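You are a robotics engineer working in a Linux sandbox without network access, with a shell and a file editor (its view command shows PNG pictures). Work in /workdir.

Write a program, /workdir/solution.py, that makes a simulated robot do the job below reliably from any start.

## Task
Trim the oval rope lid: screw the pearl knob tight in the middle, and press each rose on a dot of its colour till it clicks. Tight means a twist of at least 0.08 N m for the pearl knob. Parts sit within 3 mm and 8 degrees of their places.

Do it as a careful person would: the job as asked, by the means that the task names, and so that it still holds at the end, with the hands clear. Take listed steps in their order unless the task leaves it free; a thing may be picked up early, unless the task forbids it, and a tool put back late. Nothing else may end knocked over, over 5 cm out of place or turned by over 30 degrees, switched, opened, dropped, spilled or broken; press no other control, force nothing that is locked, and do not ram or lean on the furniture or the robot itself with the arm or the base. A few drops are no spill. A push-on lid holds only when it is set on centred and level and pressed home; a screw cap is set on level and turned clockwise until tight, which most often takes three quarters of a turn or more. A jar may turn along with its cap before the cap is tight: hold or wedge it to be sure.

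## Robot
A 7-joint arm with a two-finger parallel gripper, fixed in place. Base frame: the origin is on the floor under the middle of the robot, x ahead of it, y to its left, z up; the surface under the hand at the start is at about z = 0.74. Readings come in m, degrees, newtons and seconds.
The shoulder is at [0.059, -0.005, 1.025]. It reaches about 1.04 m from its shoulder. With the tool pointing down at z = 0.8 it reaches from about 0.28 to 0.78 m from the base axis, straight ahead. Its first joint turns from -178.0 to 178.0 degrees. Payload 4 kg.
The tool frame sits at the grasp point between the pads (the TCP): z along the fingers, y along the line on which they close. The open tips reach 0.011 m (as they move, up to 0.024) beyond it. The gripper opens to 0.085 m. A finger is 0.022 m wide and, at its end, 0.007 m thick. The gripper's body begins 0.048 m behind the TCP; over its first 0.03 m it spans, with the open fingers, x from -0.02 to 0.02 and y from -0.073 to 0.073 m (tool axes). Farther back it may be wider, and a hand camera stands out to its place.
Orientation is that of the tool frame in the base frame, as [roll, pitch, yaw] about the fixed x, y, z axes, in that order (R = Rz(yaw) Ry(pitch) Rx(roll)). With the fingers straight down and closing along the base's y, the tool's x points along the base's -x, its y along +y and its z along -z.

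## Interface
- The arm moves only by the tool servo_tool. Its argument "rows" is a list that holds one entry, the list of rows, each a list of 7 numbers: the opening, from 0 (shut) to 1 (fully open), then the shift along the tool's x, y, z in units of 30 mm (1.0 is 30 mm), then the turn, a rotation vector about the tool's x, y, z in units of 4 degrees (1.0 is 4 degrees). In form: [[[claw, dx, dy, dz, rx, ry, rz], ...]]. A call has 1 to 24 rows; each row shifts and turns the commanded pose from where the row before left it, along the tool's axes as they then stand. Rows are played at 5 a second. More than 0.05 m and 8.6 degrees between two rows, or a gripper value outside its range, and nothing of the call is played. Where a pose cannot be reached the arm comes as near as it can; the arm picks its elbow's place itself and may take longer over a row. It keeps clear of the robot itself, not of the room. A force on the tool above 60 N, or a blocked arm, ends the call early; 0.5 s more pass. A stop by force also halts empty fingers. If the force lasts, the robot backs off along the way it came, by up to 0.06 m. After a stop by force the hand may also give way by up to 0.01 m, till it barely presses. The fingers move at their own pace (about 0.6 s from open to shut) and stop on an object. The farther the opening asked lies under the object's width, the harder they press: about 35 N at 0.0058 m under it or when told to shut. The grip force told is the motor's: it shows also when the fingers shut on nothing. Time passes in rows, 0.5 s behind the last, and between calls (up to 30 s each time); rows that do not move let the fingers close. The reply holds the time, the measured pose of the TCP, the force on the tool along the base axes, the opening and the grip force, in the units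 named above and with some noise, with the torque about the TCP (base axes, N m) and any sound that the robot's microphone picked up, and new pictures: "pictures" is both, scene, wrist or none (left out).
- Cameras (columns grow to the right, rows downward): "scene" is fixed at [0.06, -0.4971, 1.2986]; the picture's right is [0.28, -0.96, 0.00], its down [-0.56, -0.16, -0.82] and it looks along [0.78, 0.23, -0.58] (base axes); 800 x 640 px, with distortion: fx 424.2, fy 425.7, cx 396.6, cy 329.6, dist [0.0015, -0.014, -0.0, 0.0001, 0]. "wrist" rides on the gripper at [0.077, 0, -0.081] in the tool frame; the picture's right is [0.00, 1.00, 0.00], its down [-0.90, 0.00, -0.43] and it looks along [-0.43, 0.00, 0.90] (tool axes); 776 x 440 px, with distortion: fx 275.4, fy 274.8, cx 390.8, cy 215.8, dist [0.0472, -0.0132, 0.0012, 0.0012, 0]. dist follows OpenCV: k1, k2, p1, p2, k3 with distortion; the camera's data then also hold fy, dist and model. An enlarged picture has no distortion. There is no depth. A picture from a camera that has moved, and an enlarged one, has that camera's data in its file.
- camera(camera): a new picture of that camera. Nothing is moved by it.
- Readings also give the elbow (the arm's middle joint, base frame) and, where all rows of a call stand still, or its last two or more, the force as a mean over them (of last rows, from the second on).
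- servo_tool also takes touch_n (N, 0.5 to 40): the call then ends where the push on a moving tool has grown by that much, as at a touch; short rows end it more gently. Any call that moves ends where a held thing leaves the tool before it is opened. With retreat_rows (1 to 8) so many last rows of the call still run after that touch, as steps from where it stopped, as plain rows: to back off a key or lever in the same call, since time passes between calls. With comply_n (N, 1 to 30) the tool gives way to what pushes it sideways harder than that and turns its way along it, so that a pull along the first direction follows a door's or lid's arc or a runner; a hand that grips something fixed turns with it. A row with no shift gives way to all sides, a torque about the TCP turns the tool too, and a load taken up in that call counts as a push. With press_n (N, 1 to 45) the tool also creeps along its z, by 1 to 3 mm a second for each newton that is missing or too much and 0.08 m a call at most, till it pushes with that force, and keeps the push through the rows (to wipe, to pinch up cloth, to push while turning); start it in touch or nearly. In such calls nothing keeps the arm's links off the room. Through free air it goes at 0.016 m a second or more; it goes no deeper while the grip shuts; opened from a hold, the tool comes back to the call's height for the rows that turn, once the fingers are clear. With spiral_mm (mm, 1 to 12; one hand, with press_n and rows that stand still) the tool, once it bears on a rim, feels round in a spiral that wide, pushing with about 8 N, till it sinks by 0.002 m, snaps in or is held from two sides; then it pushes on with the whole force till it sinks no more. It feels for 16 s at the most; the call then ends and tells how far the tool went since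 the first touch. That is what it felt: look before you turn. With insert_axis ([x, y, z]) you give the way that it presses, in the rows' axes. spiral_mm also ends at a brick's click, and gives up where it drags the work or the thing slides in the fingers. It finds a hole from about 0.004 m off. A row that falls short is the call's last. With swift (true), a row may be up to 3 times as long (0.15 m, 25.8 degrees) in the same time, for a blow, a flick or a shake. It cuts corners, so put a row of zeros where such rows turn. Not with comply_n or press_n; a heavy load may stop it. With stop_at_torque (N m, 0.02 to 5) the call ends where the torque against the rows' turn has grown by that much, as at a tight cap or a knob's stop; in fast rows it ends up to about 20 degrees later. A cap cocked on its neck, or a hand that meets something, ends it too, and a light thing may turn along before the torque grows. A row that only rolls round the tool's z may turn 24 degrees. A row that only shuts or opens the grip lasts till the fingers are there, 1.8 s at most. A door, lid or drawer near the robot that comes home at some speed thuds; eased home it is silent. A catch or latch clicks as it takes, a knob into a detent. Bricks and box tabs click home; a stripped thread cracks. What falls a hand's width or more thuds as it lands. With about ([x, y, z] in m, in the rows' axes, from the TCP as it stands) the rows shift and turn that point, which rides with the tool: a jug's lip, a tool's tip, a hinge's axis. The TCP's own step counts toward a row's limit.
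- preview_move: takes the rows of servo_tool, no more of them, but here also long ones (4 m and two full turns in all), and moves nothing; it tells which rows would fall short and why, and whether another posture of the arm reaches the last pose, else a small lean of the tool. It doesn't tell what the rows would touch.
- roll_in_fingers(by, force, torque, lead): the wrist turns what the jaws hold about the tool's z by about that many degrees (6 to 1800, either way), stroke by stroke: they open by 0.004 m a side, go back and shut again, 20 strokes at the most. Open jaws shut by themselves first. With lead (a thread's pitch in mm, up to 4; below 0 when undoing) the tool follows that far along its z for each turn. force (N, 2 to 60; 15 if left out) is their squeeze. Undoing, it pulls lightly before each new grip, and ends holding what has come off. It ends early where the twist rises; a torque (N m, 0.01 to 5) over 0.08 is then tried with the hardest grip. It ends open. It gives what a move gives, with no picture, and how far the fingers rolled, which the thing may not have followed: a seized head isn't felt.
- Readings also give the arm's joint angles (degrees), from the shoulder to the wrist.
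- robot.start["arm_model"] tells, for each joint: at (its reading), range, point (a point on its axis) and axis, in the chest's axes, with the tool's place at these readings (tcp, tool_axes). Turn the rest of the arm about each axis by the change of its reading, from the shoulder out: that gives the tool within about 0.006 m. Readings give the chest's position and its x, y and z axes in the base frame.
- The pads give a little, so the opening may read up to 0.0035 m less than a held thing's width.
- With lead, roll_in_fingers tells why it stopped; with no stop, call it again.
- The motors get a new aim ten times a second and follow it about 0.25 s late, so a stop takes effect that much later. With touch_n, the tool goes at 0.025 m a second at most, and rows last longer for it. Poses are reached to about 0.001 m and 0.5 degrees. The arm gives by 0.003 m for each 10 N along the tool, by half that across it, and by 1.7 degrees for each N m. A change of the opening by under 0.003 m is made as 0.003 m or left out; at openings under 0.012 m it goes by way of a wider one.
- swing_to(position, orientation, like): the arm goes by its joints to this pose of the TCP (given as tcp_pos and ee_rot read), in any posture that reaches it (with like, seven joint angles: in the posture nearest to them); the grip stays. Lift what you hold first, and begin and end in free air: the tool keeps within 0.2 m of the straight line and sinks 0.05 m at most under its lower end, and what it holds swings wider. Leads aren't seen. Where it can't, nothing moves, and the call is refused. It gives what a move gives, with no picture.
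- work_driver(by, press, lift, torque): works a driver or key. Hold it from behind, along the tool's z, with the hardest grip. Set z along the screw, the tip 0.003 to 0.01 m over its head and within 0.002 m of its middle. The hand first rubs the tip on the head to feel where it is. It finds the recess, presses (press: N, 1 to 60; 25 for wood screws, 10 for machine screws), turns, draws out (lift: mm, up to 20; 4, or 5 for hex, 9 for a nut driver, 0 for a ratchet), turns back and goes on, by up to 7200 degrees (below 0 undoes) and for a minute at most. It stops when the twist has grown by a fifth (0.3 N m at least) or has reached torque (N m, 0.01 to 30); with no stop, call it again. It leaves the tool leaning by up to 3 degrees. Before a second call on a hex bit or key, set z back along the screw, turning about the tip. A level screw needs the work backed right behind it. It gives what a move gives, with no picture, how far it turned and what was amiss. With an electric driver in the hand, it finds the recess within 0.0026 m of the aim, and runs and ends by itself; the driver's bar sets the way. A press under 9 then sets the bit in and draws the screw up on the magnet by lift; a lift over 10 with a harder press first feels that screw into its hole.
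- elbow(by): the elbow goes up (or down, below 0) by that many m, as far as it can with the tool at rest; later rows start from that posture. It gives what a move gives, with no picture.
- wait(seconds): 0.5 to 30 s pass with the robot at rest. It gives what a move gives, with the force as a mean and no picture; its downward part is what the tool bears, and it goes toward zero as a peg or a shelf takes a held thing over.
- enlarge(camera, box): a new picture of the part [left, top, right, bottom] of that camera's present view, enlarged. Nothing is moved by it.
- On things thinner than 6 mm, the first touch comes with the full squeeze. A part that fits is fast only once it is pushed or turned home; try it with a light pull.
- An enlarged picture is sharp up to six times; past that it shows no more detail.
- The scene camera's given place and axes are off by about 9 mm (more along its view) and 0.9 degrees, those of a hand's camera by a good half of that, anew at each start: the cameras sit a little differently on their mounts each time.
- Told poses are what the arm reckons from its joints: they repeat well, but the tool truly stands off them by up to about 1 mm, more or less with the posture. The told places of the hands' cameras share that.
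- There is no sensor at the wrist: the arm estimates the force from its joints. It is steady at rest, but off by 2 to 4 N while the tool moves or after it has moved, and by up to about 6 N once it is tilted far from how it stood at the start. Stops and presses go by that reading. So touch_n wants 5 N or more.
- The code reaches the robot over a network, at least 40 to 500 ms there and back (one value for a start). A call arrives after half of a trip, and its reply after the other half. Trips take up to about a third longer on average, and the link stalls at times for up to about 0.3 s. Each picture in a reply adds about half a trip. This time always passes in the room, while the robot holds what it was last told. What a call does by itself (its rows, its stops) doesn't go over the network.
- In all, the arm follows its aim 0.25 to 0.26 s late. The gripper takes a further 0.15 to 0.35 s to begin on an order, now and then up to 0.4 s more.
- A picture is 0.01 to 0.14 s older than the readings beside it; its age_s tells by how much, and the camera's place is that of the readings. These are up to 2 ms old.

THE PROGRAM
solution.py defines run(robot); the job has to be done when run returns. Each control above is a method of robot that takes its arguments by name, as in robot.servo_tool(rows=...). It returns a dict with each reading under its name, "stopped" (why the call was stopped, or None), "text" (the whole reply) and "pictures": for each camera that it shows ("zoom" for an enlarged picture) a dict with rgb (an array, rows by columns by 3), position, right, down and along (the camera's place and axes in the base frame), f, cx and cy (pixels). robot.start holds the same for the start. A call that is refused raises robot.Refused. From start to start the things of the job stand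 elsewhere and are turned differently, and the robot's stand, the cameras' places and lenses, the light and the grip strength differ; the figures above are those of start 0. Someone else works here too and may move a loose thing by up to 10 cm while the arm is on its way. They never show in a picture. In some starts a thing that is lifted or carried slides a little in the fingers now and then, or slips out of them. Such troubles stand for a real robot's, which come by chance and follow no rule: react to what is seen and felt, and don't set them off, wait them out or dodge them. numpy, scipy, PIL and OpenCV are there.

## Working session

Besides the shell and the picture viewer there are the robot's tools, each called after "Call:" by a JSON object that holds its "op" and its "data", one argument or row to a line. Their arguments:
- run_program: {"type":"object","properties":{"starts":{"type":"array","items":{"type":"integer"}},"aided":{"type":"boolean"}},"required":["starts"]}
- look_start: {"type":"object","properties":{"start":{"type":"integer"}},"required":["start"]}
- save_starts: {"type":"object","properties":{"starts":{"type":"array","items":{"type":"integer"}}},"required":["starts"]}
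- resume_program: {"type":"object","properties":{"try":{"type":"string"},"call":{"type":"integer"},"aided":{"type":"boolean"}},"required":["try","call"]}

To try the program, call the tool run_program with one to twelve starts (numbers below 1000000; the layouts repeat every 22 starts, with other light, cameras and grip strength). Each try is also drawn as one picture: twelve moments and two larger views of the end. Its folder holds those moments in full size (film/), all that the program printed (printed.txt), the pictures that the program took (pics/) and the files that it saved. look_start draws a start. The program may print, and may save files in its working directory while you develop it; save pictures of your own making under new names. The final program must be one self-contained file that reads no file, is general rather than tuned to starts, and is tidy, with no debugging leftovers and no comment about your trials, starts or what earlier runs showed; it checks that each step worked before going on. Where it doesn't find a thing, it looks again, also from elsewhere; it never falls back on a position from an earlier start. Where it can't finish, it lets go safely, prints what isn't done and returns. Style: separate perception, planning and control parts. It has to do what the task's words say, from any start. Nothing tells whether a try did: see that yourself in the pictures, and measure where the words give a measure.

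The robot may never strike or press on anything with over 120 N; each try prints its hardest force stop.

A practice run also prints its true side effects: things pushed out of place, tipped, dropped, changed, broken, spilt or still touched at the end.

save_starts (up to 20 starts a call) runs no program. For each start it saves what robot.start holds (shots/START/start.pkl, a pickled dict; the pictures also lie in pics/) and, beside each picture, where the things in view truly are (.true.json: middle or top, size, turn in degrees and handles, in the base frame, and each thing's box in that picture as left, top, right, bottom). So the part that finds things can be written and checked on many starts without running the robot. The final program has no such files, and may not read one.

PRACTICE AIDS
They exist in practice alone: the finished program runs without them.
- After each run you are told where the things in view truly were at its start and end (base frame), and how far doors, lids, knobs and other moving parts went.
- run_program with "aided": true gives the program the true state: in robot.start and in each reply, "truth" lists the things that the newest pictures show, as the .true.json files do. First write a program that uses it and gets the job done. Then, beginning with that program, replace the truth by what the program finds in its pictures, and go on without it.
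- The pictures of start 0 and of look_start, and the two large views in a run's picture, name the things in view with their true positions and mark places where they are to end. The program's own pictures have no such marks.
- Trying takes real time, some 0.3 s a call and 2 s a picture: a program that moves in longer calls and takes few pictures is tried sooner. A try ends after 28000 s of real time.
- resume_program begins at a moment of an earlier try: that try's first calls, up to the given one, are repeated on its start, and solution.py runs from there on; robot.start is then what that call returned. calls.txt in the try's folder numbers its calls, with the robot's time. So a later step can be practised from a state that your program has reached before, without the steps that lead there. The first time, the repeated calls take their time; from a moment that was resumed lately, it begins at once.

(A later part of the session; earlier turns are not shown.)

Call:
{"op": "run_program", "data": {
  "starts": [1,2,4,7,8],
  "aided": true
}}

```text
start 1: the program ran to its end; ended at 834 s after 366 calls; force stops 0; side effects: none; picture: runs/020_start1/film.png
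truly, at the start (base frame, m): press rose middle [0.634, 0.124, 0.768], turned -31.0 degrees; press rose middle [0.8, -0.172, 0.768], turned 45.0 degrees; press rose middle [0.616, 0.301, 0.768], turned 153.0 degrees; press rose middle [0.682, 0.334, 0.768], turned 32.0 degrees; press rose middle [0.773, -0.101, 0.768], turned -101.0 degrees; press rose middle [0.664, -0.366, 0.768], turned -25.0 degrees; pearl knob middle [0.683, -0.211, 0.769], turned -115.0 degrees; purple work board middle [0.69, -0.05, 0.753], turned -90.0 degrees
truly, at the end (base frame, m): press rose middle [0.771, 0.009, 0.785], turned -164.0 degrees; press rose middle [0.73, 0.054, 0.785], turned 60.0 degrees; press rose middle [0.65, 0.056, 0.785], turned 119.0 degrees; press rose middle [0.607, 0.011, 0.785], turned 180.0 degrees; press rose middle [0.648, -0.034, 0.785], turned -149.0 degrees; press rose middle [0.728, -0.036, 0.785], turned -7.0 degrees; pearl knob middle [0.689, 0.01, 0.79], turned -92.0 degrees; oval rope lid middle [0.689, 0.01, 0.767], turned -1.0 degrees; purple work board middle [0.69, -0.05, 0.753], turned -90.0 degrees; leaflet middle [0.973, -0.088, 0.873], turned -92.0 degrees
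INJ pearl knob lid [0.723 0.03  0.771] 0.062 40
INJ red rose lid [0.778 0.026 0.771] 0.042 12
INJ red rose edge [ 0.76  -0.064  0.771] 0.062 20
Trying again: the red rose is not where it was
INJ pink rose board [ 0.631 -0.242  0.771] 0.073 20
INJ pink rose board [ 0.618 -0.279  0.771] 0.042 37
Done: the knob is tight and the six roses are home.

start 2: the program ran to its end; ended at 792 s after 341 calls; force stops 0; side effects: none; picture: runs/020_start2/film.png
truly, at the start (base frame, m): press rose middle [0.789, 0.042, 0.768], turned -164.0 degrees; press rose middle [0.656, -0.197, 0.768], turned 2.0 degrees; press rose middle [0.67, 0.103, 0.768], turned 144.0 degrees; press rose middle [0.568, 0.028, 0.768], turned 109.0 degrees; press rose middle [0.716, 0.031, 0.768], turned -105.0 degrees; press rose middle [0.671, -0.526, 0.768], turned -99.0 degrees; pearl knob middle [0.682, -0.333, 0.769], turned -45.0 degrees; oval rope lid middle [0.69, -0.09, 0.767], turned 0.0 degrees
truly, at the end (base frame, m): press rose middle [0.771, -0.091, 0.785], turned 124.0 degrees; press rose middle [0.73, -0.046, 0.785], turned 99.0 degrees; press rose middle [0.728, -0.136, 0.785], turned 123.0 degrees; press rose middle [0.607, -0.089, 0.785], turned -30.0 degrees; press rose middle [0.648, -0.134, 0.785], turned 162.0 degrees; press rose middle [0.65, -0.044, 0.785], turned -113.0 degrees; pearl knob middle [0.689, -0.09, 0.79], turned 49.0 degrees; oval rope lid middle [0.689, -0.09, 0.767], turned -1.0 degrees; purple work board middle [0.69, -0.15, 0.753], turned -90.0 degrees; leaflet middle [0.973, -0.21, 0.873], turned -90.0 degrees
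INJ pearl knob lid [ 0.72  -0.069  0.769] 0.062 40
INJ red rose lid [ 0.775 -0.074  0.769] 0.042 12
INJ red rose edge [ 0.758 -0.164  0.769] 0.062 20
INJ pink rose board [ 0.631 -0.341  0.769] 0.073 52
INJ pink rose board [ 0.618 -0.378  0.769] 0.042 37
Done: the knob is tight and the six roses are home.

start 4: the program ran to its end; ended at 843 s after 411 calls; force stops 0; side effects: none; picture: runs/020_start4/film.png
truly, at the start (base frame, m): press rose middle [0.638, 0.213, 0.768], turned -88.0 degrees; press rose middle [0.626, -0.011, 0.768], turned -71.0 degrees; press rose middle [0.61, 0.272, 0.768], turned 155.0 degrees; press rose middle [0.557, 0.361, 0.768], turned 126.0 degrees; press rose middle [0.719, 0.27, 0.768], turned 93.0 degrees; press rose middle [0.717, -0.224, 0.768], turned 59.0 degrees; pearl knob middle [0.771, -0.081, 0.769], turned -72.0 degrees; oval rope lid middle [0.69, 0.11, 0.767], turned 0.0 degrees
truly, at the end (base frame, m): press rose middle [0.771, 0.111, 0.785], turned 134.0 degrees; press rose middle [0.729, 0.156, 0.785], turned -106.0 degrees; press rose middle [0.73, 0.066, 0.785], turned 122.0 degrees; press rose middle [0.607, 0.109, 0.785], turned 41.0 degrees; press rose middle [0.65, 0.065, 0.785], turned 26.0 degrees; press rose middle [0.649, 0.155, 0.785], turned 84.0 degrees; pearl knob middle [0.689, 0.11, 0.79], turned -85.0 degrees; oval rope lid middle [0.689, 0.11, 0.767], turned 1.0 degrees; purple work board middle [0.69, 0.05, 0.753], turned -90.0 degrees; leaflet middle [0.967, -0.035, 0.873], turned -90.0 degrees
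Trying again: the pearl knob is not where it was
INJ pearl knob lid [0.722 0.131 0.771] 0.062 40
INJ red rose lid [0.778 0.127 0.771] 0.042 12
INJ red rose edge [0.76  0.036 0.771] 0.062 20
Trying again: no way to take the red rose where it is
Trying again: the red rose is not where it was
INJ pink rose board [ 0.631 -0.141  0.771] 0.073 20
INJ pink rose board [ 0.618 -0.179  0.771] 0.042 37
Done: the knob is tight and the six roses are home.

start 7: the program ran to its end; ended at 750 s after 350 calls; force stops 0; side effects: none; picture: runs/020_start7/film.png
truly, at the start (base frame, m): press rose middle [0.77, 0.098, 0.768], turned -166.0 degrees; press rose middle [0.709, -0.159, 0.768], turned 90.0 degrees; press rose middle [0.632, 0.282, 0.768], turned 176.0 degrees; press rose middle [0.552, 0.09, 0.768], turned 28.0 degrees; press rose middle [0.704, 0.126, 0.768], turned 21.0 degrees; press rose middle [0.665, -0.43, 0.768], turned 87.0 degrees; pearl knob middle [0.619, -0.256, 0.769], turned 100.0 degrees; oval rope lid middle [0.69, -0.04, 0.767], turned 0.0 degrees; purple work board middle [0.69, -0.1, 0.753], turned -90.0 degrees
truly, at the end (base frame, m): press rose middle [0.771, -0.04, 0.785], turned 126.0 degrees; press rose middle [0.729, 0.005, 0.785], turned 162.0 degrees; press rose middle [0.649, 0.004, 0.785], turned 147.0 degrees; press rose middle [0.607, -0.041, 0.785], turned 167.0 degrees; press rose middle [0.649, -0.086, 0.785], turned -8.0 degrees; press rose middle [0.729, -0.085, 0.785], turned 120.0 degrees; pearl knob middle [0.689, -0.041, 0.79], turned -127.0 degrees; oval rope lid middle [0.689, -0.041, 0.767], turned 0.0 degrees; purple work board middle [0.69, -0.1, 0.753], turned -90.0 degrees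; leaflet middle [0.968, -0.115, 0.873], turned -91.0 degrees
INJ pearl knob lid [ 0.721 -0.02   0.771] 0.062 40
INJ red rose lid [ 0.777 -0.024  0.771] 0.042 12
INJ red rose edge [ 0.759 -0.115  0.771] 0.062 20
INJ pink rose board [ 0.631 -0.292  0.771] 0.073 52
INJ pink rose board [ 0.618 -0.329  0.771] 0.042 37
Done: the knob is tight and the six roses are home.

start 8: the program ran to its end; ended at 910 s after 415 calls; force stops 0; side effects: none; picture: runs/020_start8/film.png
truly, at the start (base frame, m): press rose middle [0.672, -0.201, 0.768], turned 28.0 degrees; press rose middle [0.77, -0.294, 0.768], turned -16.0 degrees; press rose middle [0.69, 0.17, 0.768], turned 73.0 degrees; press rose middle [0.597, 0.223, 0.768], turned 82.0 degrees; press rose middle [0.617, 0.062, 0.768], turned -109.0 degrees; press rose middle [0.812, -0.452, 0.768], turned 122.0 degrees; pearl knob middle [0.66, -0.28, 0.769], turned 60.0 degrees; napkin middle [0.625, 0.412, 0.759], its own corners [[0.63, 0.525, 0.741], [0.667, 0.433, 0.741], [0.585, 0.319, 0.741], [0.54, 0.472, 0.741]], 33% lying open
truly, at the end (base frame, m): press rose middle [0.771, -0.09, 0.785], turned 52.0 degrees; press rose middle [0.729, -0.045, 0.785], turned 11.0 degrees; press rose middle [0.729, -0.135, 0.785], turned 111.0 degrees; press rose middle [0.607, -0.089, 0.785], turned -45.0 degrees; press rose middle [0.649, -0.135, 0.785], turned -112.0 degrees; press rose middle [0.649, -0.045, 0.785], turned 120.0 degrees; pearl knob middle [0.689, -0.09, 0.79], turned 39.0 degrees; oval rope lid middle [0.689, -0.09, 0.767], turned 0.0 degrees; purple work board middle [0.69, -0.15, 0.753], turned -90.0 degrees; leaflet middle [0.965, -0.151, 0.873], turned -90.0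 degrees
INJ pearl knob lid [ 0.722 -0.07   0.771] 0.062 40
INJ red rose lid [ 0.777 -0.074  0.771] 0.042 12
INJ red rose edge [ 0.759 -0.165  0.771] 0.062 20
Trying again: no way to take the red rose where it is
INJ pink rose board [ 0.631 -0.343  0.771] 0.073 52
INJ pink rose board [ 0.618 -0.38   0.771] 0.042 37
Trying again: the yellow rose is not between the fingers
Done: the knob is tight and the six roses are home.
```

```bash
cd /workdir && ls && ls src runs | head -80 && cat build.sh && wc -l src/*.py
```

```text
__pycache__
build.sh
pics
runs
shots
solution.py
src
src_old1
start0
tmp
runs:
002_start1
003_start0
004_start0
004_start3
004_start5
005_start0
006_start9
007_start9
008_start9
009_start9
010_start9
011_start0
011_start1
012_start0
012_start1
013_start10
013_start11
013_start2
013_start3
013_start4
013_start5
013_start6
013_start7
013_start8
013_start9
014_start24
014_start27
014_start30
014_start33
014_start45
014_start48
014_start51
014_start54
017_start0
017_start5
018_start224
018_start227
018_start24
018_start247
018_start33
018_start440
018_start51
019_start33
020_start1
020_start2
020_start4
020_start7
020_start8

src:
a_head.py
b1_lid.py
b2_parts.py
c_plan.py
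d_control.py
e_job.py
w_inject.py
x_aided.py
y_log.py
#!/bin/bash
cd /workdir/src
case $1 in
 aided) cat a_head.py b1_lid.py x_aided.py c_plan.py d_control.py e_job.py y_log.py > ../solution.py;;
 log) cat a_head.py b1_lid.py b2_parts.py c_plan.py d_control.py e_job.py $2 y_log.py > ../solution.py;;
 final) cat a_head.py b1_lid.py b2_parts.py c_plan.py d_control.py e_job.py > ../solution.py;;
esac
python3 -m py_compile ../solution.py
  293 src/a_head.py
  233 src/b1_lid.py
  206 src/b2_parts.py
  310 src/c_plan.py
  172 src/d_control.py
  346 src/e_job.py
   23 src/w_inject.py
   31 src/x_aided.py
   60 src/y_log.py
 1674 total
```

```bash
cd /workdir && cat src/a_head.py src/b1_lid.py
```

```text
"""Trim the oval rope lid: screw on the pearl knob, then press the roses on the dots of their colours.

Parts of this file: the model of the job, perception, planning, control, and the job itself.
Lengths are in metres, angles in degrees, places in the robot's base frame.
"""
from dataclasses import dataclass, field, replace
from functools import cached_property

import cv2
import numpy as np
from scipy import ndimage
from scipy.optimize import least_squares, minimize
from scipy.spatial.transform import Rotation

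# ======================================================================================
# Model of the job
# ======================================================================================

UP = np.array([0.0, 0.0, 1.0])
CUBE = np.array([(x, y, z) for x in (-1, 1) for y in (-1, 1) for z in (-1, 1)], float)
KINDS = ("knob", "red", "pink", "yellow")  # in the order of the leaflet

TABLE_HEIGHT = 0.74  # nominal; the true heights follow from the measured lid
BOARD_THICKNESS = 0.015
BOARD_HALF = np.array([0.16, 0.44])
JIG_THICKNESS = 0.011
JIG_BLOCKS = [((0.0, 0.082), (0.06, 0.006)), ((0.122, 0.0), (0.006, 0.025))]  # offset and half size, in pairs
LID_THICKNESS = 0.0163
LID_HALF = np.array([0.115, 0.075])
DOT_PATTERN = np.array([(0.0, 0.0), (0.0822, 0.0), (-0.0822, 0.0), (0.0401, 0.0451), (-0.0401, -0.0451),
                        (0.0401, -0.0451), (-0.0401, 0.0451)])
DOT_RADIUS = 0.014
PEG_RADIUS, PEG_HEIGHT = 0.0025, 0.009

FULL_OPENING = 0.085
TIP_REACH = 0.0235  # of the finger tips beyond the TCP, with a part between them
FINGER_HALF_WIDTH = 0.011


class Setback(Exception):
    """A step did not work out; the job looks again and retries."""


def turn_z(angle):
    c, s = np.cos(np.radians(angle)), np.sin(np.radians(angle))
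    return np.array([[c, -s, 0.0], [s, c, 0.0], [0.0, 0.0, 1.0]])


def turn_y(angle):
    c, s = np.cos(np.radians(angle)), np.sin(np.radians(angle))
    return np.array([[c, 0.0, s], [0.0, 1.0, 0.0], [-s, 0.0, c]])


def bearing(vector):
    return float(np.degrees(np.arctan2(vector[1], vector[0])))


def slope(vector):
    """Angle from straight up."""
    return float(np.degrees(np.arctan2(np.hypot(vector[0], vector[1]), vector[2])))


def frame_along(vector):
    """Axes whose third points along vector."""
    return turn_z(bearing(vector)) @ turn_y(slope(vector))


def wrap(angle):
    return (angle + 180.0) % 360.0 - 180.0


def angle_between(a, b):
    return float(np.degrees(np.arctan2(np.linalg.norm(np.cross(a, b)), np.dot(a, b))))


def level_distance(a, b):
    return float(np.hypot(a[0] - b[0], a[1] - b[1]))


@dataclass(frozen=True)
class Shape:
    """A part that is round about its axis: a foot with the socket, and a head to grip."""
    head_profile: tuple  # (level above the sole, radius)
    foot_profile: tuple
    head_level: float  # where the head is widest
    height: float
    radius: float
    lying_slope: float

    @cached_property
    def bodies(self):
        """Points on the head and on the foot, from the head's middle."""
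        angles = np.linspace(0, 2 * np.pi, 24, endpoint=False)
        return [np.array([(radius * np.cos(a), radius * np.sin(a), level - self.head_level)
                          for level, radius in profile for a in angles])
                for profile in (self.head_profile, self.foot_profile)]


ROSE = Shape(head_profile=((0.0105, 0.0112), (0.022, 0.0152), (0.0265, 0.008)),
             foot_profile=((0.0, 0.012), (0.0105, 0.012)),
             head_level=0.022, height=0.027, radius=0.0155, lying_slope=80.0)
KNOB = Shape(head_profile=tuple((0.022 + 0.015 * np.sin(a), 0.015 * np.cos(a)) for a in np.linspace(-0.8, 1.5, 9)),
             foot_profile=((0.0, 0.014), (0.0115, 0.014)),
             head_level=0.022, height=0.037, radius=0.015, lying_slope=88.0)


@dataclass(frozen=True, eq=False)
class Slab:
    """A flat thing whose outline is a rectangle with rounded corners."""
    material: str
    top: np.ndarray  # middle of its upper face
    thickness: float
    yaw: float
    half: tuple
    rounding: float = 0.0

    def distance(self, points):
        """Level distance of points from the outline, below zero inside it."""
        x, y = np.moveaxis(np.abs((points[..., :2] - self.top[:2]) @ turn_z(self.yaw)[:2, :2]), -1, 0)
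        x, y = x - self.half[0] + self.rounding, y - self.half[1] + self.rounding
        return np.hypot(np.maximum(x, 0), np.maximum(y, 0)) + np.minimum(np.maximum(x, y), 0) - self.rounding

    def gap(self, points):
        """Least distance of points from the solid."""
        return np.hypot(np.maximum(self.distance(points), 0), np.maximum(points[:, 2] - self.top[2], 0)).min()


def disc(material, top, thickness, radius):
    return Slab(material, top, thickness, 0.0, (radius, radius), radius)


@dataclass(frozen=True, eq=False)
class Part:
    kind: str  # "knob" or a rose's colour
    head: np.ndarray  # middle of the head
    axis: np.ndarray  # from the sole to the head

    @property
    def shape(self):
        return KNOB if self.kind == "knob" else ROSE

    @property
    def name(self):
        return "pearl knob" if self.kind == "knob" else f"{self.kind} rose"

    @property
    def materials(self):
        """Of the head and of the foot."""
        return ("pearl", "brass") if self.kind == "knob" else (self.kind, "green")

    @property
    def sole(self):
        return self.head - self.shape.head_level * self.axis

    @property
    def middle(self):
        return self.sole + self.shape.height / 2 * self.axis

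    @property
    def heading(self):
        return bearing(self.axis)

    @property
    def stance(self):
        tilt = slope(self.axis)
        return "upright" if tilt < 12 else "inverted" if tilt > 168 else "lying" if 65 < tilt < 105 else "askew"

    @cached_property
    def bodies(self):
        axes = frame_along(self.axis)
        return [self.head + body @ axes.T for body in self.shape.bodies]

    @cached_property
    def bulk(self):
        """A slab that encloses the part."""
        points, radius = np.vstack(self.bodies), self.shape.radius
        top = np.append(self.middle[:2], points[:, 2].max())
        length = np.abs((points - top) @ turn_z(self.heading)[:, 0]).max()
        rounding = radius if self.stance in ("upright", "inverted") else radius / 2
        return Slab(self.kind, top, np.ptp(points[:, 2]), self.heading, (max(length, radius), radius), rounding)

    @property
    def bottom(self):
        return self.bulk.top[2] - self.bulk.thickness


@dataclass(frozen=True, eq=False)
class Lid:
    centre: np.ndarray  # on its top
    yaw: float
    kinds: tuple = ()  # of the part for each dot

    def place(self, index):
        return self.centre + turn_z(self.yaw) @ np.append(DOT_PATTERN[index], 0.0)

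    @cached_property
    def slab(self):
        return Slab("rope", self.centre, LID_THICKNESS, self.yaw, LID_HALF, LID_HALF[1])

    @cached_property
    def dots(self):
        return [disc(f"{kind} dot", self.place(index), 0.0, DOT_RADIUS) for index, kind in enumerate(self.kinds)]

    @cached_property
    def pegs(self):
        return [disc("brass", dot.top + PEG_HEIGHT * UP, PEG_HEIGHT, PEG_RADIUS) for dot in self.dots]


@dataclass(frozen=True, eq=False)
class Pose:
    """A tool pose with a level closing line. The fingers lean from straight down toward yaw,
    which is also the side of the hand camera."""
    pos: np.ndarray
    yaw: float = 0.0
    lean: float = 0.0

    @cached_property
    def axes(self):
        return turn_z(self.yaw) @ turn_y(-self.lean) @ np.diag([1.0, -1.0, -1.0])

    def shifted(self, offset):
        return replace(self, pos=self.pos + offset)

    def raised(self, height):
        return self.shifted(height * UP)

    def to_tool(self, part):
        return Part(part.kind, (part.head - self.pos) @ self.axes, part.axis @ self.axes)

    def to_base(self, part):
        return Part(part.kind, self.pos + self.axes @ part.head, self.axes @ part.axis)


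class Scene:
    """What is known of the work place."""

    def __init__(self, lid, board):
        self.loose = []
        self.fitted = set()  # indices of the dots whose parts are on
        self.set_up(lid, board)

    def set_up(self, lid, board):
        self.lid = lid
        self.board = board
        self.jig = [Slab("wood", lid.centre + turn_z(board.yaw) @ [side * x, side * y, JIG_THICKNESS - LID_THICKNESS],
                         JIG_THICKNESS, board.yaw, half) for (x, y), half in JIG_BLOCKS for side in (-1, 1)]

    @property
    def supports(self):
        """What parts may rest on apart from the table, lowest first."""
        return [self.board, *self.jig, self.lid.slab]

    @property
    def free_dots(self):
        return [index for index in range(len(DOT_PATTERN)) if index not in self.fitted]

    def ground(self, place):
        return max((slab.top[2] for slab in self.supports if slab.distance(place) < 0),
                   default=self.board.top[2] - BOARD_THICKNESS)

    def resting(self, kind, place, axis, ground=None):
        """The part at rest with its head over place."""
        part = Part(kind, np.zeros(3), axis)
        shape = part.shape
        level = {"upright": shape.head_level, "inverted": shape.height - shape.head_level}.get(part.stance, shape.radius)
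        ground = self.ground(place) if ground is None else ground
        return replace(part, head=np.array([place[0], place[1], ground + level]))

    def landing(self, part, place):
        """The part as it settles when it is let go over place."""
        tilt = slope(part.axis)
        tilt = 0.0 if tilt < 45 else 180.0 if tilt > 135 else part.shape.lying_slope
        return self.resting(part.kind, place, turn_z(part.heading) @ turn_y(tilt)[:, 2])

    def seated(self, index):
        """The part as it is to end on a dot."""
        return self.resting(self.lid.kinds[index], self.lid.place(index), UP, self.lid.centre[2])

    def dot_under(self, part):
        """The free dot of its own kind on whose peg a loose part stands, or None."""
        for index in self.free_dots:
            if (self.lid.kinds[index] == part.kind and slope(part.axis) < 25
                    and level_distance(part.sole, self.lid.place(index)) < 0.008):
                return index
        return None

    def parts(self, but=None):
        return [part for part in self.loose if part is not but] + [self.seated(index) for index in self.fitted]

    def swap(self, old, new):
        self.loose = [part for part in self.loose if part is not old] + ([new] if new else [])


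# ======================================================================================
# Perception: the camera
# ======================================================================================

@dataclass(frozen=True, eq=False)
class Shot:
    """A picture of the hand camera, with the hand's state when it was taken."""
    picture: dict
    tool: Pose
    opening: float


@dataclass(frozen=True, eq=False)
class Calibration:
    mount: np.ndarray = field(default_factory=lambda: np.zeros(6))  # shift and turn in the camera's own axes
    balance: np.ndarray = field(default_factory=lambda: np.ones(3))  # gains that take out the colour cast


class View:
    """A shot with the camera's errors taken out."""

    def __init__(self, shot, calibration):
        picture = shot.picture
        told = Rotation.from_matrix(np.column_stack([picture["right"], picture["down"], picture["along"]]))
        self.shot = shot
        self.rgb = picture["rgb"]
        self.balance = calibration.balance
        self.pos = picture["position"] + told.apply(calibration.mount[:3])
        self.axes = (told * Rotation.from_rotvec(calibration.mount[3:])).as_matrix()
        self.focal = np.array([picture["f"], picture.get("fy", picture["f"])])
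        self.centre = np.array([picture["cx"], picture["cy"]])
        self.distortion = np.array(picture.get("dist", np.zeros(5)), float)
        self.size = np.array(self.rgb.shape[1::-1])

    def project(self, points):
        local = (points - self.pos) @ self.axes
        x, y = np.moveaxis(local[..., :2] / np.maximum(local[..., 2:], 1e-3), -1, 0)
        k1, k2, p1, p2, k3 = self.distortion
        r2 = np.minimum(x * x + y * y, 3.2)
        radial = 1 + r2 * (k1 + r2 * (k2 + r2 * k3))
        return np.stack([x * radial + 2 * p1 * x * y + p2 * (r2 + 2 * x * x),
                         y * radial + 2 * p2 * x * y + p1 * (r2 + 2 * y * y)], -1) * self.focal + self.centre

    def pixels_per_metre(self, point):
        return self.focal[0] / max((point - self.pos) @ self.axes[:, 2], 0.01)

    def box_around(self, points):
        pixels = self.project(points)
        return np.clip(np.array([pixels.min(0), pixels.max(0) + 1]), 0, self.size).astype(int)

    def sample(self, image, points):
        pixels = np.clip(self.project(points), -10, 10000).astype(np.float32)
        return cv2.remap(image, pixels[..., 0], pixels[..., 1], cv2.INTER_LINEAR)

    def unhidden(self, parts=()):
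        """One where neither the fingers nor the given parts are in the way."""
        mask = np.ones(self.rgb.shape[:2], np.float32)
        gap = self.shot.opening / 2
        tip = 0.024 - 0.0135 * (self.shot.opening / FULL_OPENING) ** 3
        blocks = [(0.012, (gap - 0.001, gap + 0.009), (tip + 0.001, tip - 0.039)),
                  (0.015, (gap + 0.003, gap + 0.018), (tip - 0.012, tip - 0.045)),
                  (0.021, (gap - 0.006, gap + 0.036), (tip - 0.036, tip - 0.065)),
                  (0.021, (0.0, 0.075), (-0.045, -0.06))]
        for half, ys, zs in blocks:
            for side in (-1, 1):
                corners = np.array([(x, side * y, z) for x in (-half, half) for y in ys for z in zs])
                paint_hull(mask, self.project(self.shot.tool.pos + corners @ self.shot.tool.axes.T), 0.0)
        for part in parts:
            if (part.middle - self.pos) @ self.axes[:, 2] > part.shape.height:
                paint_hull(mask, self.project(part.middle + 1.15 * (np.vstack(part.bodies) - part.middle)), 0.0)
        return mask


def paint_hull(image, pixels, value):
    hull = cv2.convexHull(np.clip(pixels * 16, -1e6, 1e6).astype(np.int32))
    cv2.fillConvexPoly(image, hull, value, shift=4)


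def chroma(rgb):
    """Colour without brightness: the shares of red, green and blue."""
    lifted = rgb.astype(np.float32) + 6.0
    return lifted / lifted.sum(axis=-1, keepdims=True)


def is_purple(rgb):
    red, green, blue = np.moveaxis(chroma(rgb), -1, 0)
    return (blue > green + 0.015) & (red > green + 0.01) & (red < blue + 0.11)


def white_balance(views, lid):
    """The gains that make the rope grey. They are taken where it is half shaded, as lit rope may be glaring."""
    grid = plan_grid(lid.centre[2])
    rope = grid[(lid.slab.distance(grid) < -0.005) & (np.min([dot.distance(grid) for dot in lid.dots], axis=0) > 0.006)]
    colours = np.vstack([view.sample(cv2.blur(view.rgb, (5, 5)), rope[None])[view.sample(view.unhidden(), rope[None]) > 0.99]
                         for view in views])
    low, high = np.percentile(colours.sum(axis=1), [10, 40])
    colour = colours[(colours.sum(axis=1) >= low) & (colours.sum(axis=1) <= high)].mean(axis=0)
    return colour[1] / colour


# ======================================================================================
# Perception: the lid and the board
# ======================================================================================

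PLAN_CELL = 0.002


def plan_grid(height):
    """Points at one height all over the work place."""
    x, y = np.meshgrid(np.arange(0.3, 1.0, PLAN_CELL), np.arange(-0.9, 0.9, PLAN_CELL), indexing="ij")
    return np.dstack([x, y, np.full(x.shape, height)])


def board_cells(views, grid):
    """The cells that show the board's purple, and those within its outline."""
    purple = np.any([view.sample(is_purple(view.rgb) * view.unhidden(), grid) > 0.5 for view in views], axis=0)
    labels, count = ndimage.label(ndimage.binary_opening(purple, iterations=4))
    inside = np.zeros(purple.shape, np.uint8)
    if count:
        areas = np.bincount(labels.ravel())[1:]
        paint_hull(inside, np.argwhere(np.isin(labels, 1 + np.flatnonzero(areas > 0.15 * areas.max())))[:, ::-1], 1)
    return purple, inside > 0


def find_board(views, lid):
    grid = plan_grid(lid.centre[2] - LID_THICKNESS)
    cells = grid[board_cells(views, grid)[1]]
    (x, y), sides, angle = cv2.minAreaRect(cells[:, :2].astype(np.float32))
    if np.abs(np.sort(sides) - 2 * BOARD_HALF).max() > 0.05:
        raise Setback("the board was not seen whole")
    return Slab("purple", np.array([x, y, grid[0, 0, 2]]), BOARD_THICKNESS,
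                lid.yaw + (angle - lid.yaw + 45) % 90 - 45, BOARD_HALF)


def find_lid(view):
    """Rough place of the lid, the one large thing on the board, or None."""
    grid = plan_grid(TABLE_HEIGHT + BOARD_THICKNESS + LID_THICKNESS)
    purple, inside = board_cells([view], grid)
    filled = ndimage.binary_fill_holes(inside & ~purple & (view.sample(view.unhidden(), grid) > 0.5))
    core = grid[ndimage.distance_transform_edt(filled) * PLAN_CELL > LID_HALF[1] - 0.025]
    if len(core) * PLAN_CELL ** 2 < 0.004:
        return None
    long_side = np.linalg.eigh(np.cov(core[:, :2].T))[1][:, 1]
    return Lid(core.mean(axis=0), bearing(long_side * np.sign(long_side[0])))


def fit_dot(view, colours, clear, guess):
    """Middle of the round dot near guess and its colour against the rope, or None."""
    angles = np.linspace(0, 2 * np.pi, 72, endpoint=False)
    spokes = np.stack([np.cos(angles), np.sin(angles), 0 * angles], axis=1)
    centre, radius = guess.copy(), DOT_RADIUS
    for span in (0.008, 0.004, 0.003):
        radii = radius + np.linspace(-span, span, 41)
        points = centre + spokes[:, None] * radii[None, :, None]
        usable = view.sample(clear, points).min(axis=1) > 0.99
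        if usable.sum() < 30:
            return None
        profiles = view.sample(colours, points[usable])
        inner = view.sample(colours, centre + spokes[usable, None] * radius * np.linspace(0.45, 0.7, 4)[None, :, None])
        colour, rope = np.median(inner, axis=(0, 1)), np.median(profiles[:, -4:], axis=(0, 1))
        contrast = colour - rope
        if np.linalg.norm(contrast) < 0.008:
            return None
        share = np.clip((profiles - rope) @ contrast / (contrast @ contrast), 0, 1.5)
        fall = -ndimage.gaussian_filter1d(share, 2.0, axis=1, order=1, mode="nearest")
        edge = spokes[usable, :2] * radii[fall.argmax(axis=1), None]
        fit = least_squares(lambda v: np.append(np.linalg.norm(edge - v[:2], axis=1) - v[2], v[2] - DOT_RADIUS),
                            [0, 0, radius], loss="cauchy", f_scale=3e-4, x_scale=1e-3)
        centre[:2] += fit.x[:2]
        radius = fit.x[2]
    if np.mean(np.abs(fit.fun) < 6e-4) < 0.6 or abs(radius - DOT_RADIUS) > 0.0025:
        return None
    return centre, contrast


def fit_dots(view, lid, indices, hiding=()):
    colours, clear = chroma(view.rgb), view.unhidden(hiding)
    found = {index: fit_dot(view, colours, clear, lid.place(index)) for index in indices}
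    return {index: dot for index, dot in found.items() if dot}


def align_lid(view, lid, indices, hiding=()):
    """The lid shifted and turned onto those of its dots that the view shows, and their number."""
    def moved(v):
        return replace(lid, centre=lid.centre + [v[0], v[1], 0.0], yaw=lid.yaw + v[2] * 1000)

    def misses(v):
        return np.append([(moved(v).place(index) - dot[0])[:2] for index, dot in dots.items()], 0.3 * v[2])

    for _ in range(2):
        dots = fit_dots(view, lid, indices, hiding)
        if dots:
            lid = moved(least_squares(misses, np.zeros(3), loss="soft_l1", f_scale=0.001, x_scale=1e-3).x)
    return lid, len(dots)


def name_dots(contrasts):
    """Kinds of the parts for the dots, from the dots' colours against the rope."""
    rim = range(1, len(contrasts))
    yellow = sorted(rim, key=lambda index: contrasts[index][2] - contrasts[index][1])[:2]
    red = sorted(set(rim) - set(yellow), key=lambda index: -contrasts[index][0])[:2]
    return ("knob",) + tuple("yellow" if index in yellow else "red" if index in red else "pink" for index in rim)


def calibrate(shots, lid):
    """The camera's mounting error and the lid's true place, from the dots in several shots."""
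    mount, indices = np.zeros(6), range(len(DOT_PATTERN))
    for _ in range(3):
        seen = []
        for shot in shots:
            view = View(shot, Calibration(mount))
            dots = fit_dots(view, align_lid(view, lid, indices)[0], indices)
            if dots:
                seen.append((shot, dots, view.project(np.array([dot[0] for dot in dots.values()]))))
        if len(seen) < 4:
            raise Setback("the dots of the lid were not seen well enough")

        def misses(v):
            guess = Lid(v[6:9], v[9] * 1000)
            terms = [0.3 * v[:6] / [0.004, 0.004, 0.012, 0.008, 0.008, 0.008]]
            for shot, dots, pixels in seen:
                view, places = View(shot, Calibration(v[:6])), np.array([guess.place(index) for index in dots])
                terms.append(1000 * (view.project(places) - pixels).ravel() / view.pixels_per_metre(guess.centre))
            return np.concatenate(terms)

        fit = least_squares(misses, np.r_[mount, lid.centre, lid.yaw / 1000], loss="soft_l1", f_scale=0.5, x_scale=1e-3)
        mount, lid = fit.x[:6], Lid(fit.x[6:9], fit.x[9] * 1000)
    contrasts = [[dots[index][1] for _, dots, _ in seen if index in dots] for index in indices]
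    if np.median(np.abs(fit.fun)) > 0.8 or not all(contrasts):
        raise Setback("the views of the lid do not agree")
    return mount, replace(lid, kinds=name_dots([np.median(values, axis=0) for values in contrasts]))
```

```bash
cd /workdir && cat src/b2_parts.py
```

```text
# ======================================================================================
# Perception: the parts
# ======================================================================================

# A material's tone (red share less green share, blue share less green share) runs along a path from
# its brightly lit to its shaded look, with some spread. Grey is (0, 0).
MATERIALS = {
    "purple": ([(0.035, 0.06), (0.07, 0.125)], 0.015),
    "rope": ([(-0.008, 0.022), (0.003, -0.002), (0.016, -0.02)], 0.008),
    "wood": ([(-0.005, 0.015), (0.06, -0.085)], 0.012),
    "mat": ([(-0.035, -0.015), (-0.09, -0.07)], 0.015),
    "red": ([(0.5, 0.005), (0.8, 0.0)], 0.045),
    "pink": ([(0.19, 0.068), (0.38, 0.068)], 0.024),
    "yellow": ([(0.14, -0.33), (0.22, -0.26)], 0.038),
    "green": ([(-0.05, -0.035), (-0.25, -0.21)], 0.027),
    "brass": ([(0.02, -0.17), (0.04, -0.22), (0.1, -0.235), (0.18, -0.16)], 0.026),
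    "pearl": ([(-0.003, -0.01), (0.01, -0.055), (0.04, -0.1), (0.075, -0.06)], 0.015),
    "knob dot": ([(0.0, -0.03), (0.02, -0.15), (0.07, -0.23), (0.12, -0.23)], 0.022),
    "red dot": ([(0.25, 0.005), (0.55, 0.005)], 0.028),
    "pink dot": ([(0.0, 0.02), (0.05, 0.04), (0.16, 0.06)], 0.015),
    "yellow dot": ([(-0.005, -0.05), (0.015, -0.28), (0.09, -0.3)], 0.022),
}
FAIR_MISFIT, WORST_MISFIT = 1.5, 4.0  # in spreads
LEAST_SUPPORT = 0.3


class Colours:
    """The colours that a view shows toward some points, set against what lies behind those points."""

    def __init__(self, view, points, scene, hiding):
        red, green, blue = np.moveaxis(chroma(cv2.GaussianBlur(view.sample(view.rgb, points) * view.balance, (0, 0), 0.8)), -1, 0)
        self.tone = np.dstack([red - green, blue - green])
        self.visible = view.sample(view.unhidden(hiding), points)
        self.backdrop = np.minimum(self.misfit("wood"), self.misfit("mat"))
        run = (points - view.pos) / np.maximum(view.pos[2] - points[..., 2:], 1e-3)
        for slab in scene.supports + scene.lid.dots + scene.lid.pegs:
            levels = slab.top[2] - np.unique([0.0, slab.thickness / 2, slab.thickness])
            distances = [slab.distance(view.pos + run * (view.pos[2] - level)) for level in levels]
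            self.backdrop[distances[0] < -0.003] = 1.0
            near = np.min(distances, axis=0) < 0.0015
            self.backdrop[near] = np.minimum(self.backdrop[near], self.misfit(slab.material, near))

    def misfit(self, material, where=...):
        """From 0 where the colour is the material's to 1 where it surely is not."""
        path, spread = MATERIALS[material]
        corners = np.array(path, np.float32)
        spreads = np.inf
        for corner, leg in zip(corners, np.diff(corners, axis=0)):
            offset = self.tone[where] - corner
            share = np.clip(offset @ leg / (leg @ leg), 0, 1)
            spreads = np.minimum(spreads, np.linalg.norm(offset - share[..., None] * leg, axis=-1) / spread)
        return np.clip((spreads - FAIR_MISFIT) / (WORST_MISFIT - FAIR_MISFIT), 0, 1)

    def favour(self, material):
        """From -1 where the backdrop fits far better to 1 where the material does; zero where hidden."""
        return (self.backdrop - self.misfit(material)) * self.visible


class Patch:
    """The evidence for a part in one view, on a small square across the line of sight."""
    CELL, COUNT = 0.0005, 170

    def __init__(self, view, scene, part, hiding):
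        self.eye = view.pos
        self.axes = frame_along(part.middle - view.pos)
        self.scale = np.linalg.norm(part.middle - view.pos) / self.CELL
        offsets = (np.dstack(np.indices((self.COUNT, self.COUNT))[::-1]) - self.COUNT / 2) * self.CELL
        colours = Colours(view, part.middle + offsets @ self.axes[:, :2].T, scene, hiding)
        self.visible = colours.visible
        head, foot = (colours.favour(material) for material in part.materials)
        self.favours = [head, foot]

    def silhouette(self, part):
        """1 where the head would show, 2 where the foot would."""
        labels = np.zeros((self.COUNT, self.COUNT), np.uint8)
        head_in_front = (self.eye - part.middle) @ part.axis > 0
        for index in (1, 0) if head_in_front else (0, 1):
            local = (part.bodies[index] - self.eye) @ self.axes
            paint_hull(labels, local[:, :2] / local[:, 2:] * self.scale + self.COUNT / 2, index + 1)
        return labels

    def evidence(self, part):
        """The area that speaks for the part, less that which speaks against it."""
        labels = self.silhouette(part)
        return sum(favour[labels == index + 1].sum() for index, favour in enumerate(self.favours)) * self.CELL ** 2


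def patches_of(views, scene, part, hiding):
    """From those views that show a good deal of the part."""
    patches = [Patch(view, scene, part, hiding) for view in views]
    return [patch for patch in patches if patch.visible[patch.silhouette(part) > 0].mean() > 0.4]


def evidence(patches, part):
    """In units of the part's cross section, and as a mean over the views."""
    return sum(patch.evidence(part) for patch in patches) / (np.pi * part.shape.radius ** 2 * len(patches))


def support(patches, part):
    """The share of the part's visible outline that looks as it should, less what looks alike around it."""
    area = total = 0.0
    for patch in patches:
        inside = patch.silhouette(part) > 0
        around = (cv2.distanceTransform(np.uint8(~inside), cv2.DIST_L2, 3) * Patch.CELL // 0.003) == 1
        area += patch.visible[inside].sum()
        total += patch.evidence(part) - np.maximum(np.maximum(*patch.favours)[around], 0).sum() * 3 * Patch.CELL ** 2
    return total / max(area * Patch.CELL ** 2, 0.5 * np.pi * part.shape.radius ** 2)


def best_fit(patches, variant, count, step=3.0, penalty=lambda shifts: 0.0):
    """The variant(shifts in mm) with the most evidence."""
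    def cost(shifts):
        return penalty(shifts) - evidence(patches, variant(shifts))

    shifts = np.zeros(count)
    for size in (step, 1.0):
        simplex = shifts + np.vstack([np.zeros(count), size * np.eye(count)])
        shifts = minimize(cost, shifts, method="Nelder-Mead",
                          options={"initial_simplex": simplex, "xatol": size / 8, "fatol": 1.0}).x
    return variant(shifts)


def fit_level(patches, part):
    """The part slid and turned over its ground to where the views show it."""
    def variant(shifts):
        turn = turn_z(4 * shifts[2]) if part.stance not in ("upright", "inverted") else np.eye(3)
        middle = part.middle + [shifts[0] / 1000, shifts[1] / 1000, 0.0]
        return Part(part.kind, middle + turn @ (part.head - part.middle), turn @ part.axis)

    return best_fit(patches, variant, 2 if part.stance in ("upright", "inverted") else 3)


def fit_freely(patches, part):
    def variant(shifts):
        turn = Rotation.from_rotvec(frame_along(part.axis) @ [4 * shifts[3], 4 * shifts[4], 0.0], degrees=True)
        return Part(part.kind, part.head + shifts[:3] / 1000, turn.apply(part.axis))

    return best_fit(patches, variant, 5)


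def fit_resting(patches, scene, kind, place):
    """The best of the ways in which a part can rest near place."""
    tilt = Part(kind, place, UP).shape.lying_slope
    axes = [UP] + [turn_z(heading) @ turn_y(tilt)[:, 2] for heading in range(0, 360, 60)] + [-UP] * (kind != "knob")
    fits = [fit_level(patches, scene.resting(kind, place, axis)) for axis in axes]
    best = max(fits, key=lambda fit: evidence(patches, fit) + 0.04 * (fit.stance == "upright"))
    return fit_level(patches, scene.resting(kind, best.head, best.axis, scene.ground(best.middle)))


def candidates(views, scene, area, margin):
    """Places on a slab or within margin of it that have a part's colours, as (strength, kind, place)."""
    grid = plan_grid(area.top[2] + 0.024)
    rows, columns = np.nonzero(area.distance(grid) < margin)
    grid = grid[rows.min():rows.max(), columns.min():columns.max()]
    seen = [Colours(view, grid, scene, [scene.seated(index) for index in scene.fitted]) for view in views]
    found = []
    for kind in {scene.lid.kinds[index] for index in scene.free_dots}:
        materials = Part(kind, UP, UP).materials
        strength = np.max([ndimage.gaussian_filter(np.maximum(*map(colours.favour, materials)), 0.007 / PLAN_CELL)
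                           * (ndimage.gaussian_filter(colours.favour(materials[0]), 0.004 / PLAN_CELL) > 0.15)
                           for colours in seen], axis=0)
        peaks = (strength == ndimage.maximum_filter(strength, int(0.03 / PLAN_CELL))) & (strength > 0.15)
        found += sorted(((value, kind, place) for value, place in zip(strength[peaks], grid[peaks])),
                        key=lambda item: -item[0])[:6]
    return sorted(found, key=lambda item: -item[0])


def find_parts(views, scene, area, margin, known=()):
    """The loose parts that the views show on and round a slab, added to those already known."""
    seated = [scene.seated(index) for index in scene.fitted]
    found = []
    for _, kind, place in candidates(views, scene, area, margin):
        if any(other.kind == kind and level_distance(other.head, place) < 0.02 for _, other in found):
            continue
        if not (patches := patches_of(views, scene, scene.resting(kind, place, UP), seated)):
            continue
        part = fit_resting(patches, scene, kind, place)
        if len(patches) > 1:
            free = fit_freely(patches, part)
            if evidence(patches, free) > evidence(patches, part) + 0.12 and abs(free.bottom - part.bottom) < 0.02:
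                part = free
        if area.distance(part.middle) < margin:
            found.append((support(patches_of(views, scene, part, seated), part), part))
    parts = list(known)
    for share, part in sorted(found, key=lambda item: -item[0]):
        if share > LEAST_SUPPORT and all(np.linalg.norm(part.middle - other.middle) > 0.022 for other in parts + seated):
            parts.append(part)
    return parts


def inspect_part(view, scene, part):
    """The part as a close view shows it, or None if it is not there."""
    patches = [Patch(view, scene, part, scene.parts(but=part))]
    same, other = fit_level(patches, part), fit_resting(patches, scene, part.kind, part.head)
    best = other if evidence(patches, other) > evidence(patches, same) + 0.06 else same
    return best if support(patches, best) > LEAST_SUPPORT else None


def shows_seated(view, scene, index):
    """Whether the view shows the right rose on a dot."""
    part = scene.seated(index)
    patches = [Patch(view, scene, part, [scene.seated(other) for other in scene.fitted - {index}])]
    seen = fit_level(patches, part)
    return level_distance(seen.head, part.head) < 0.012 and support(patches, seen) > LEAST_SUPPORT / 2
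```

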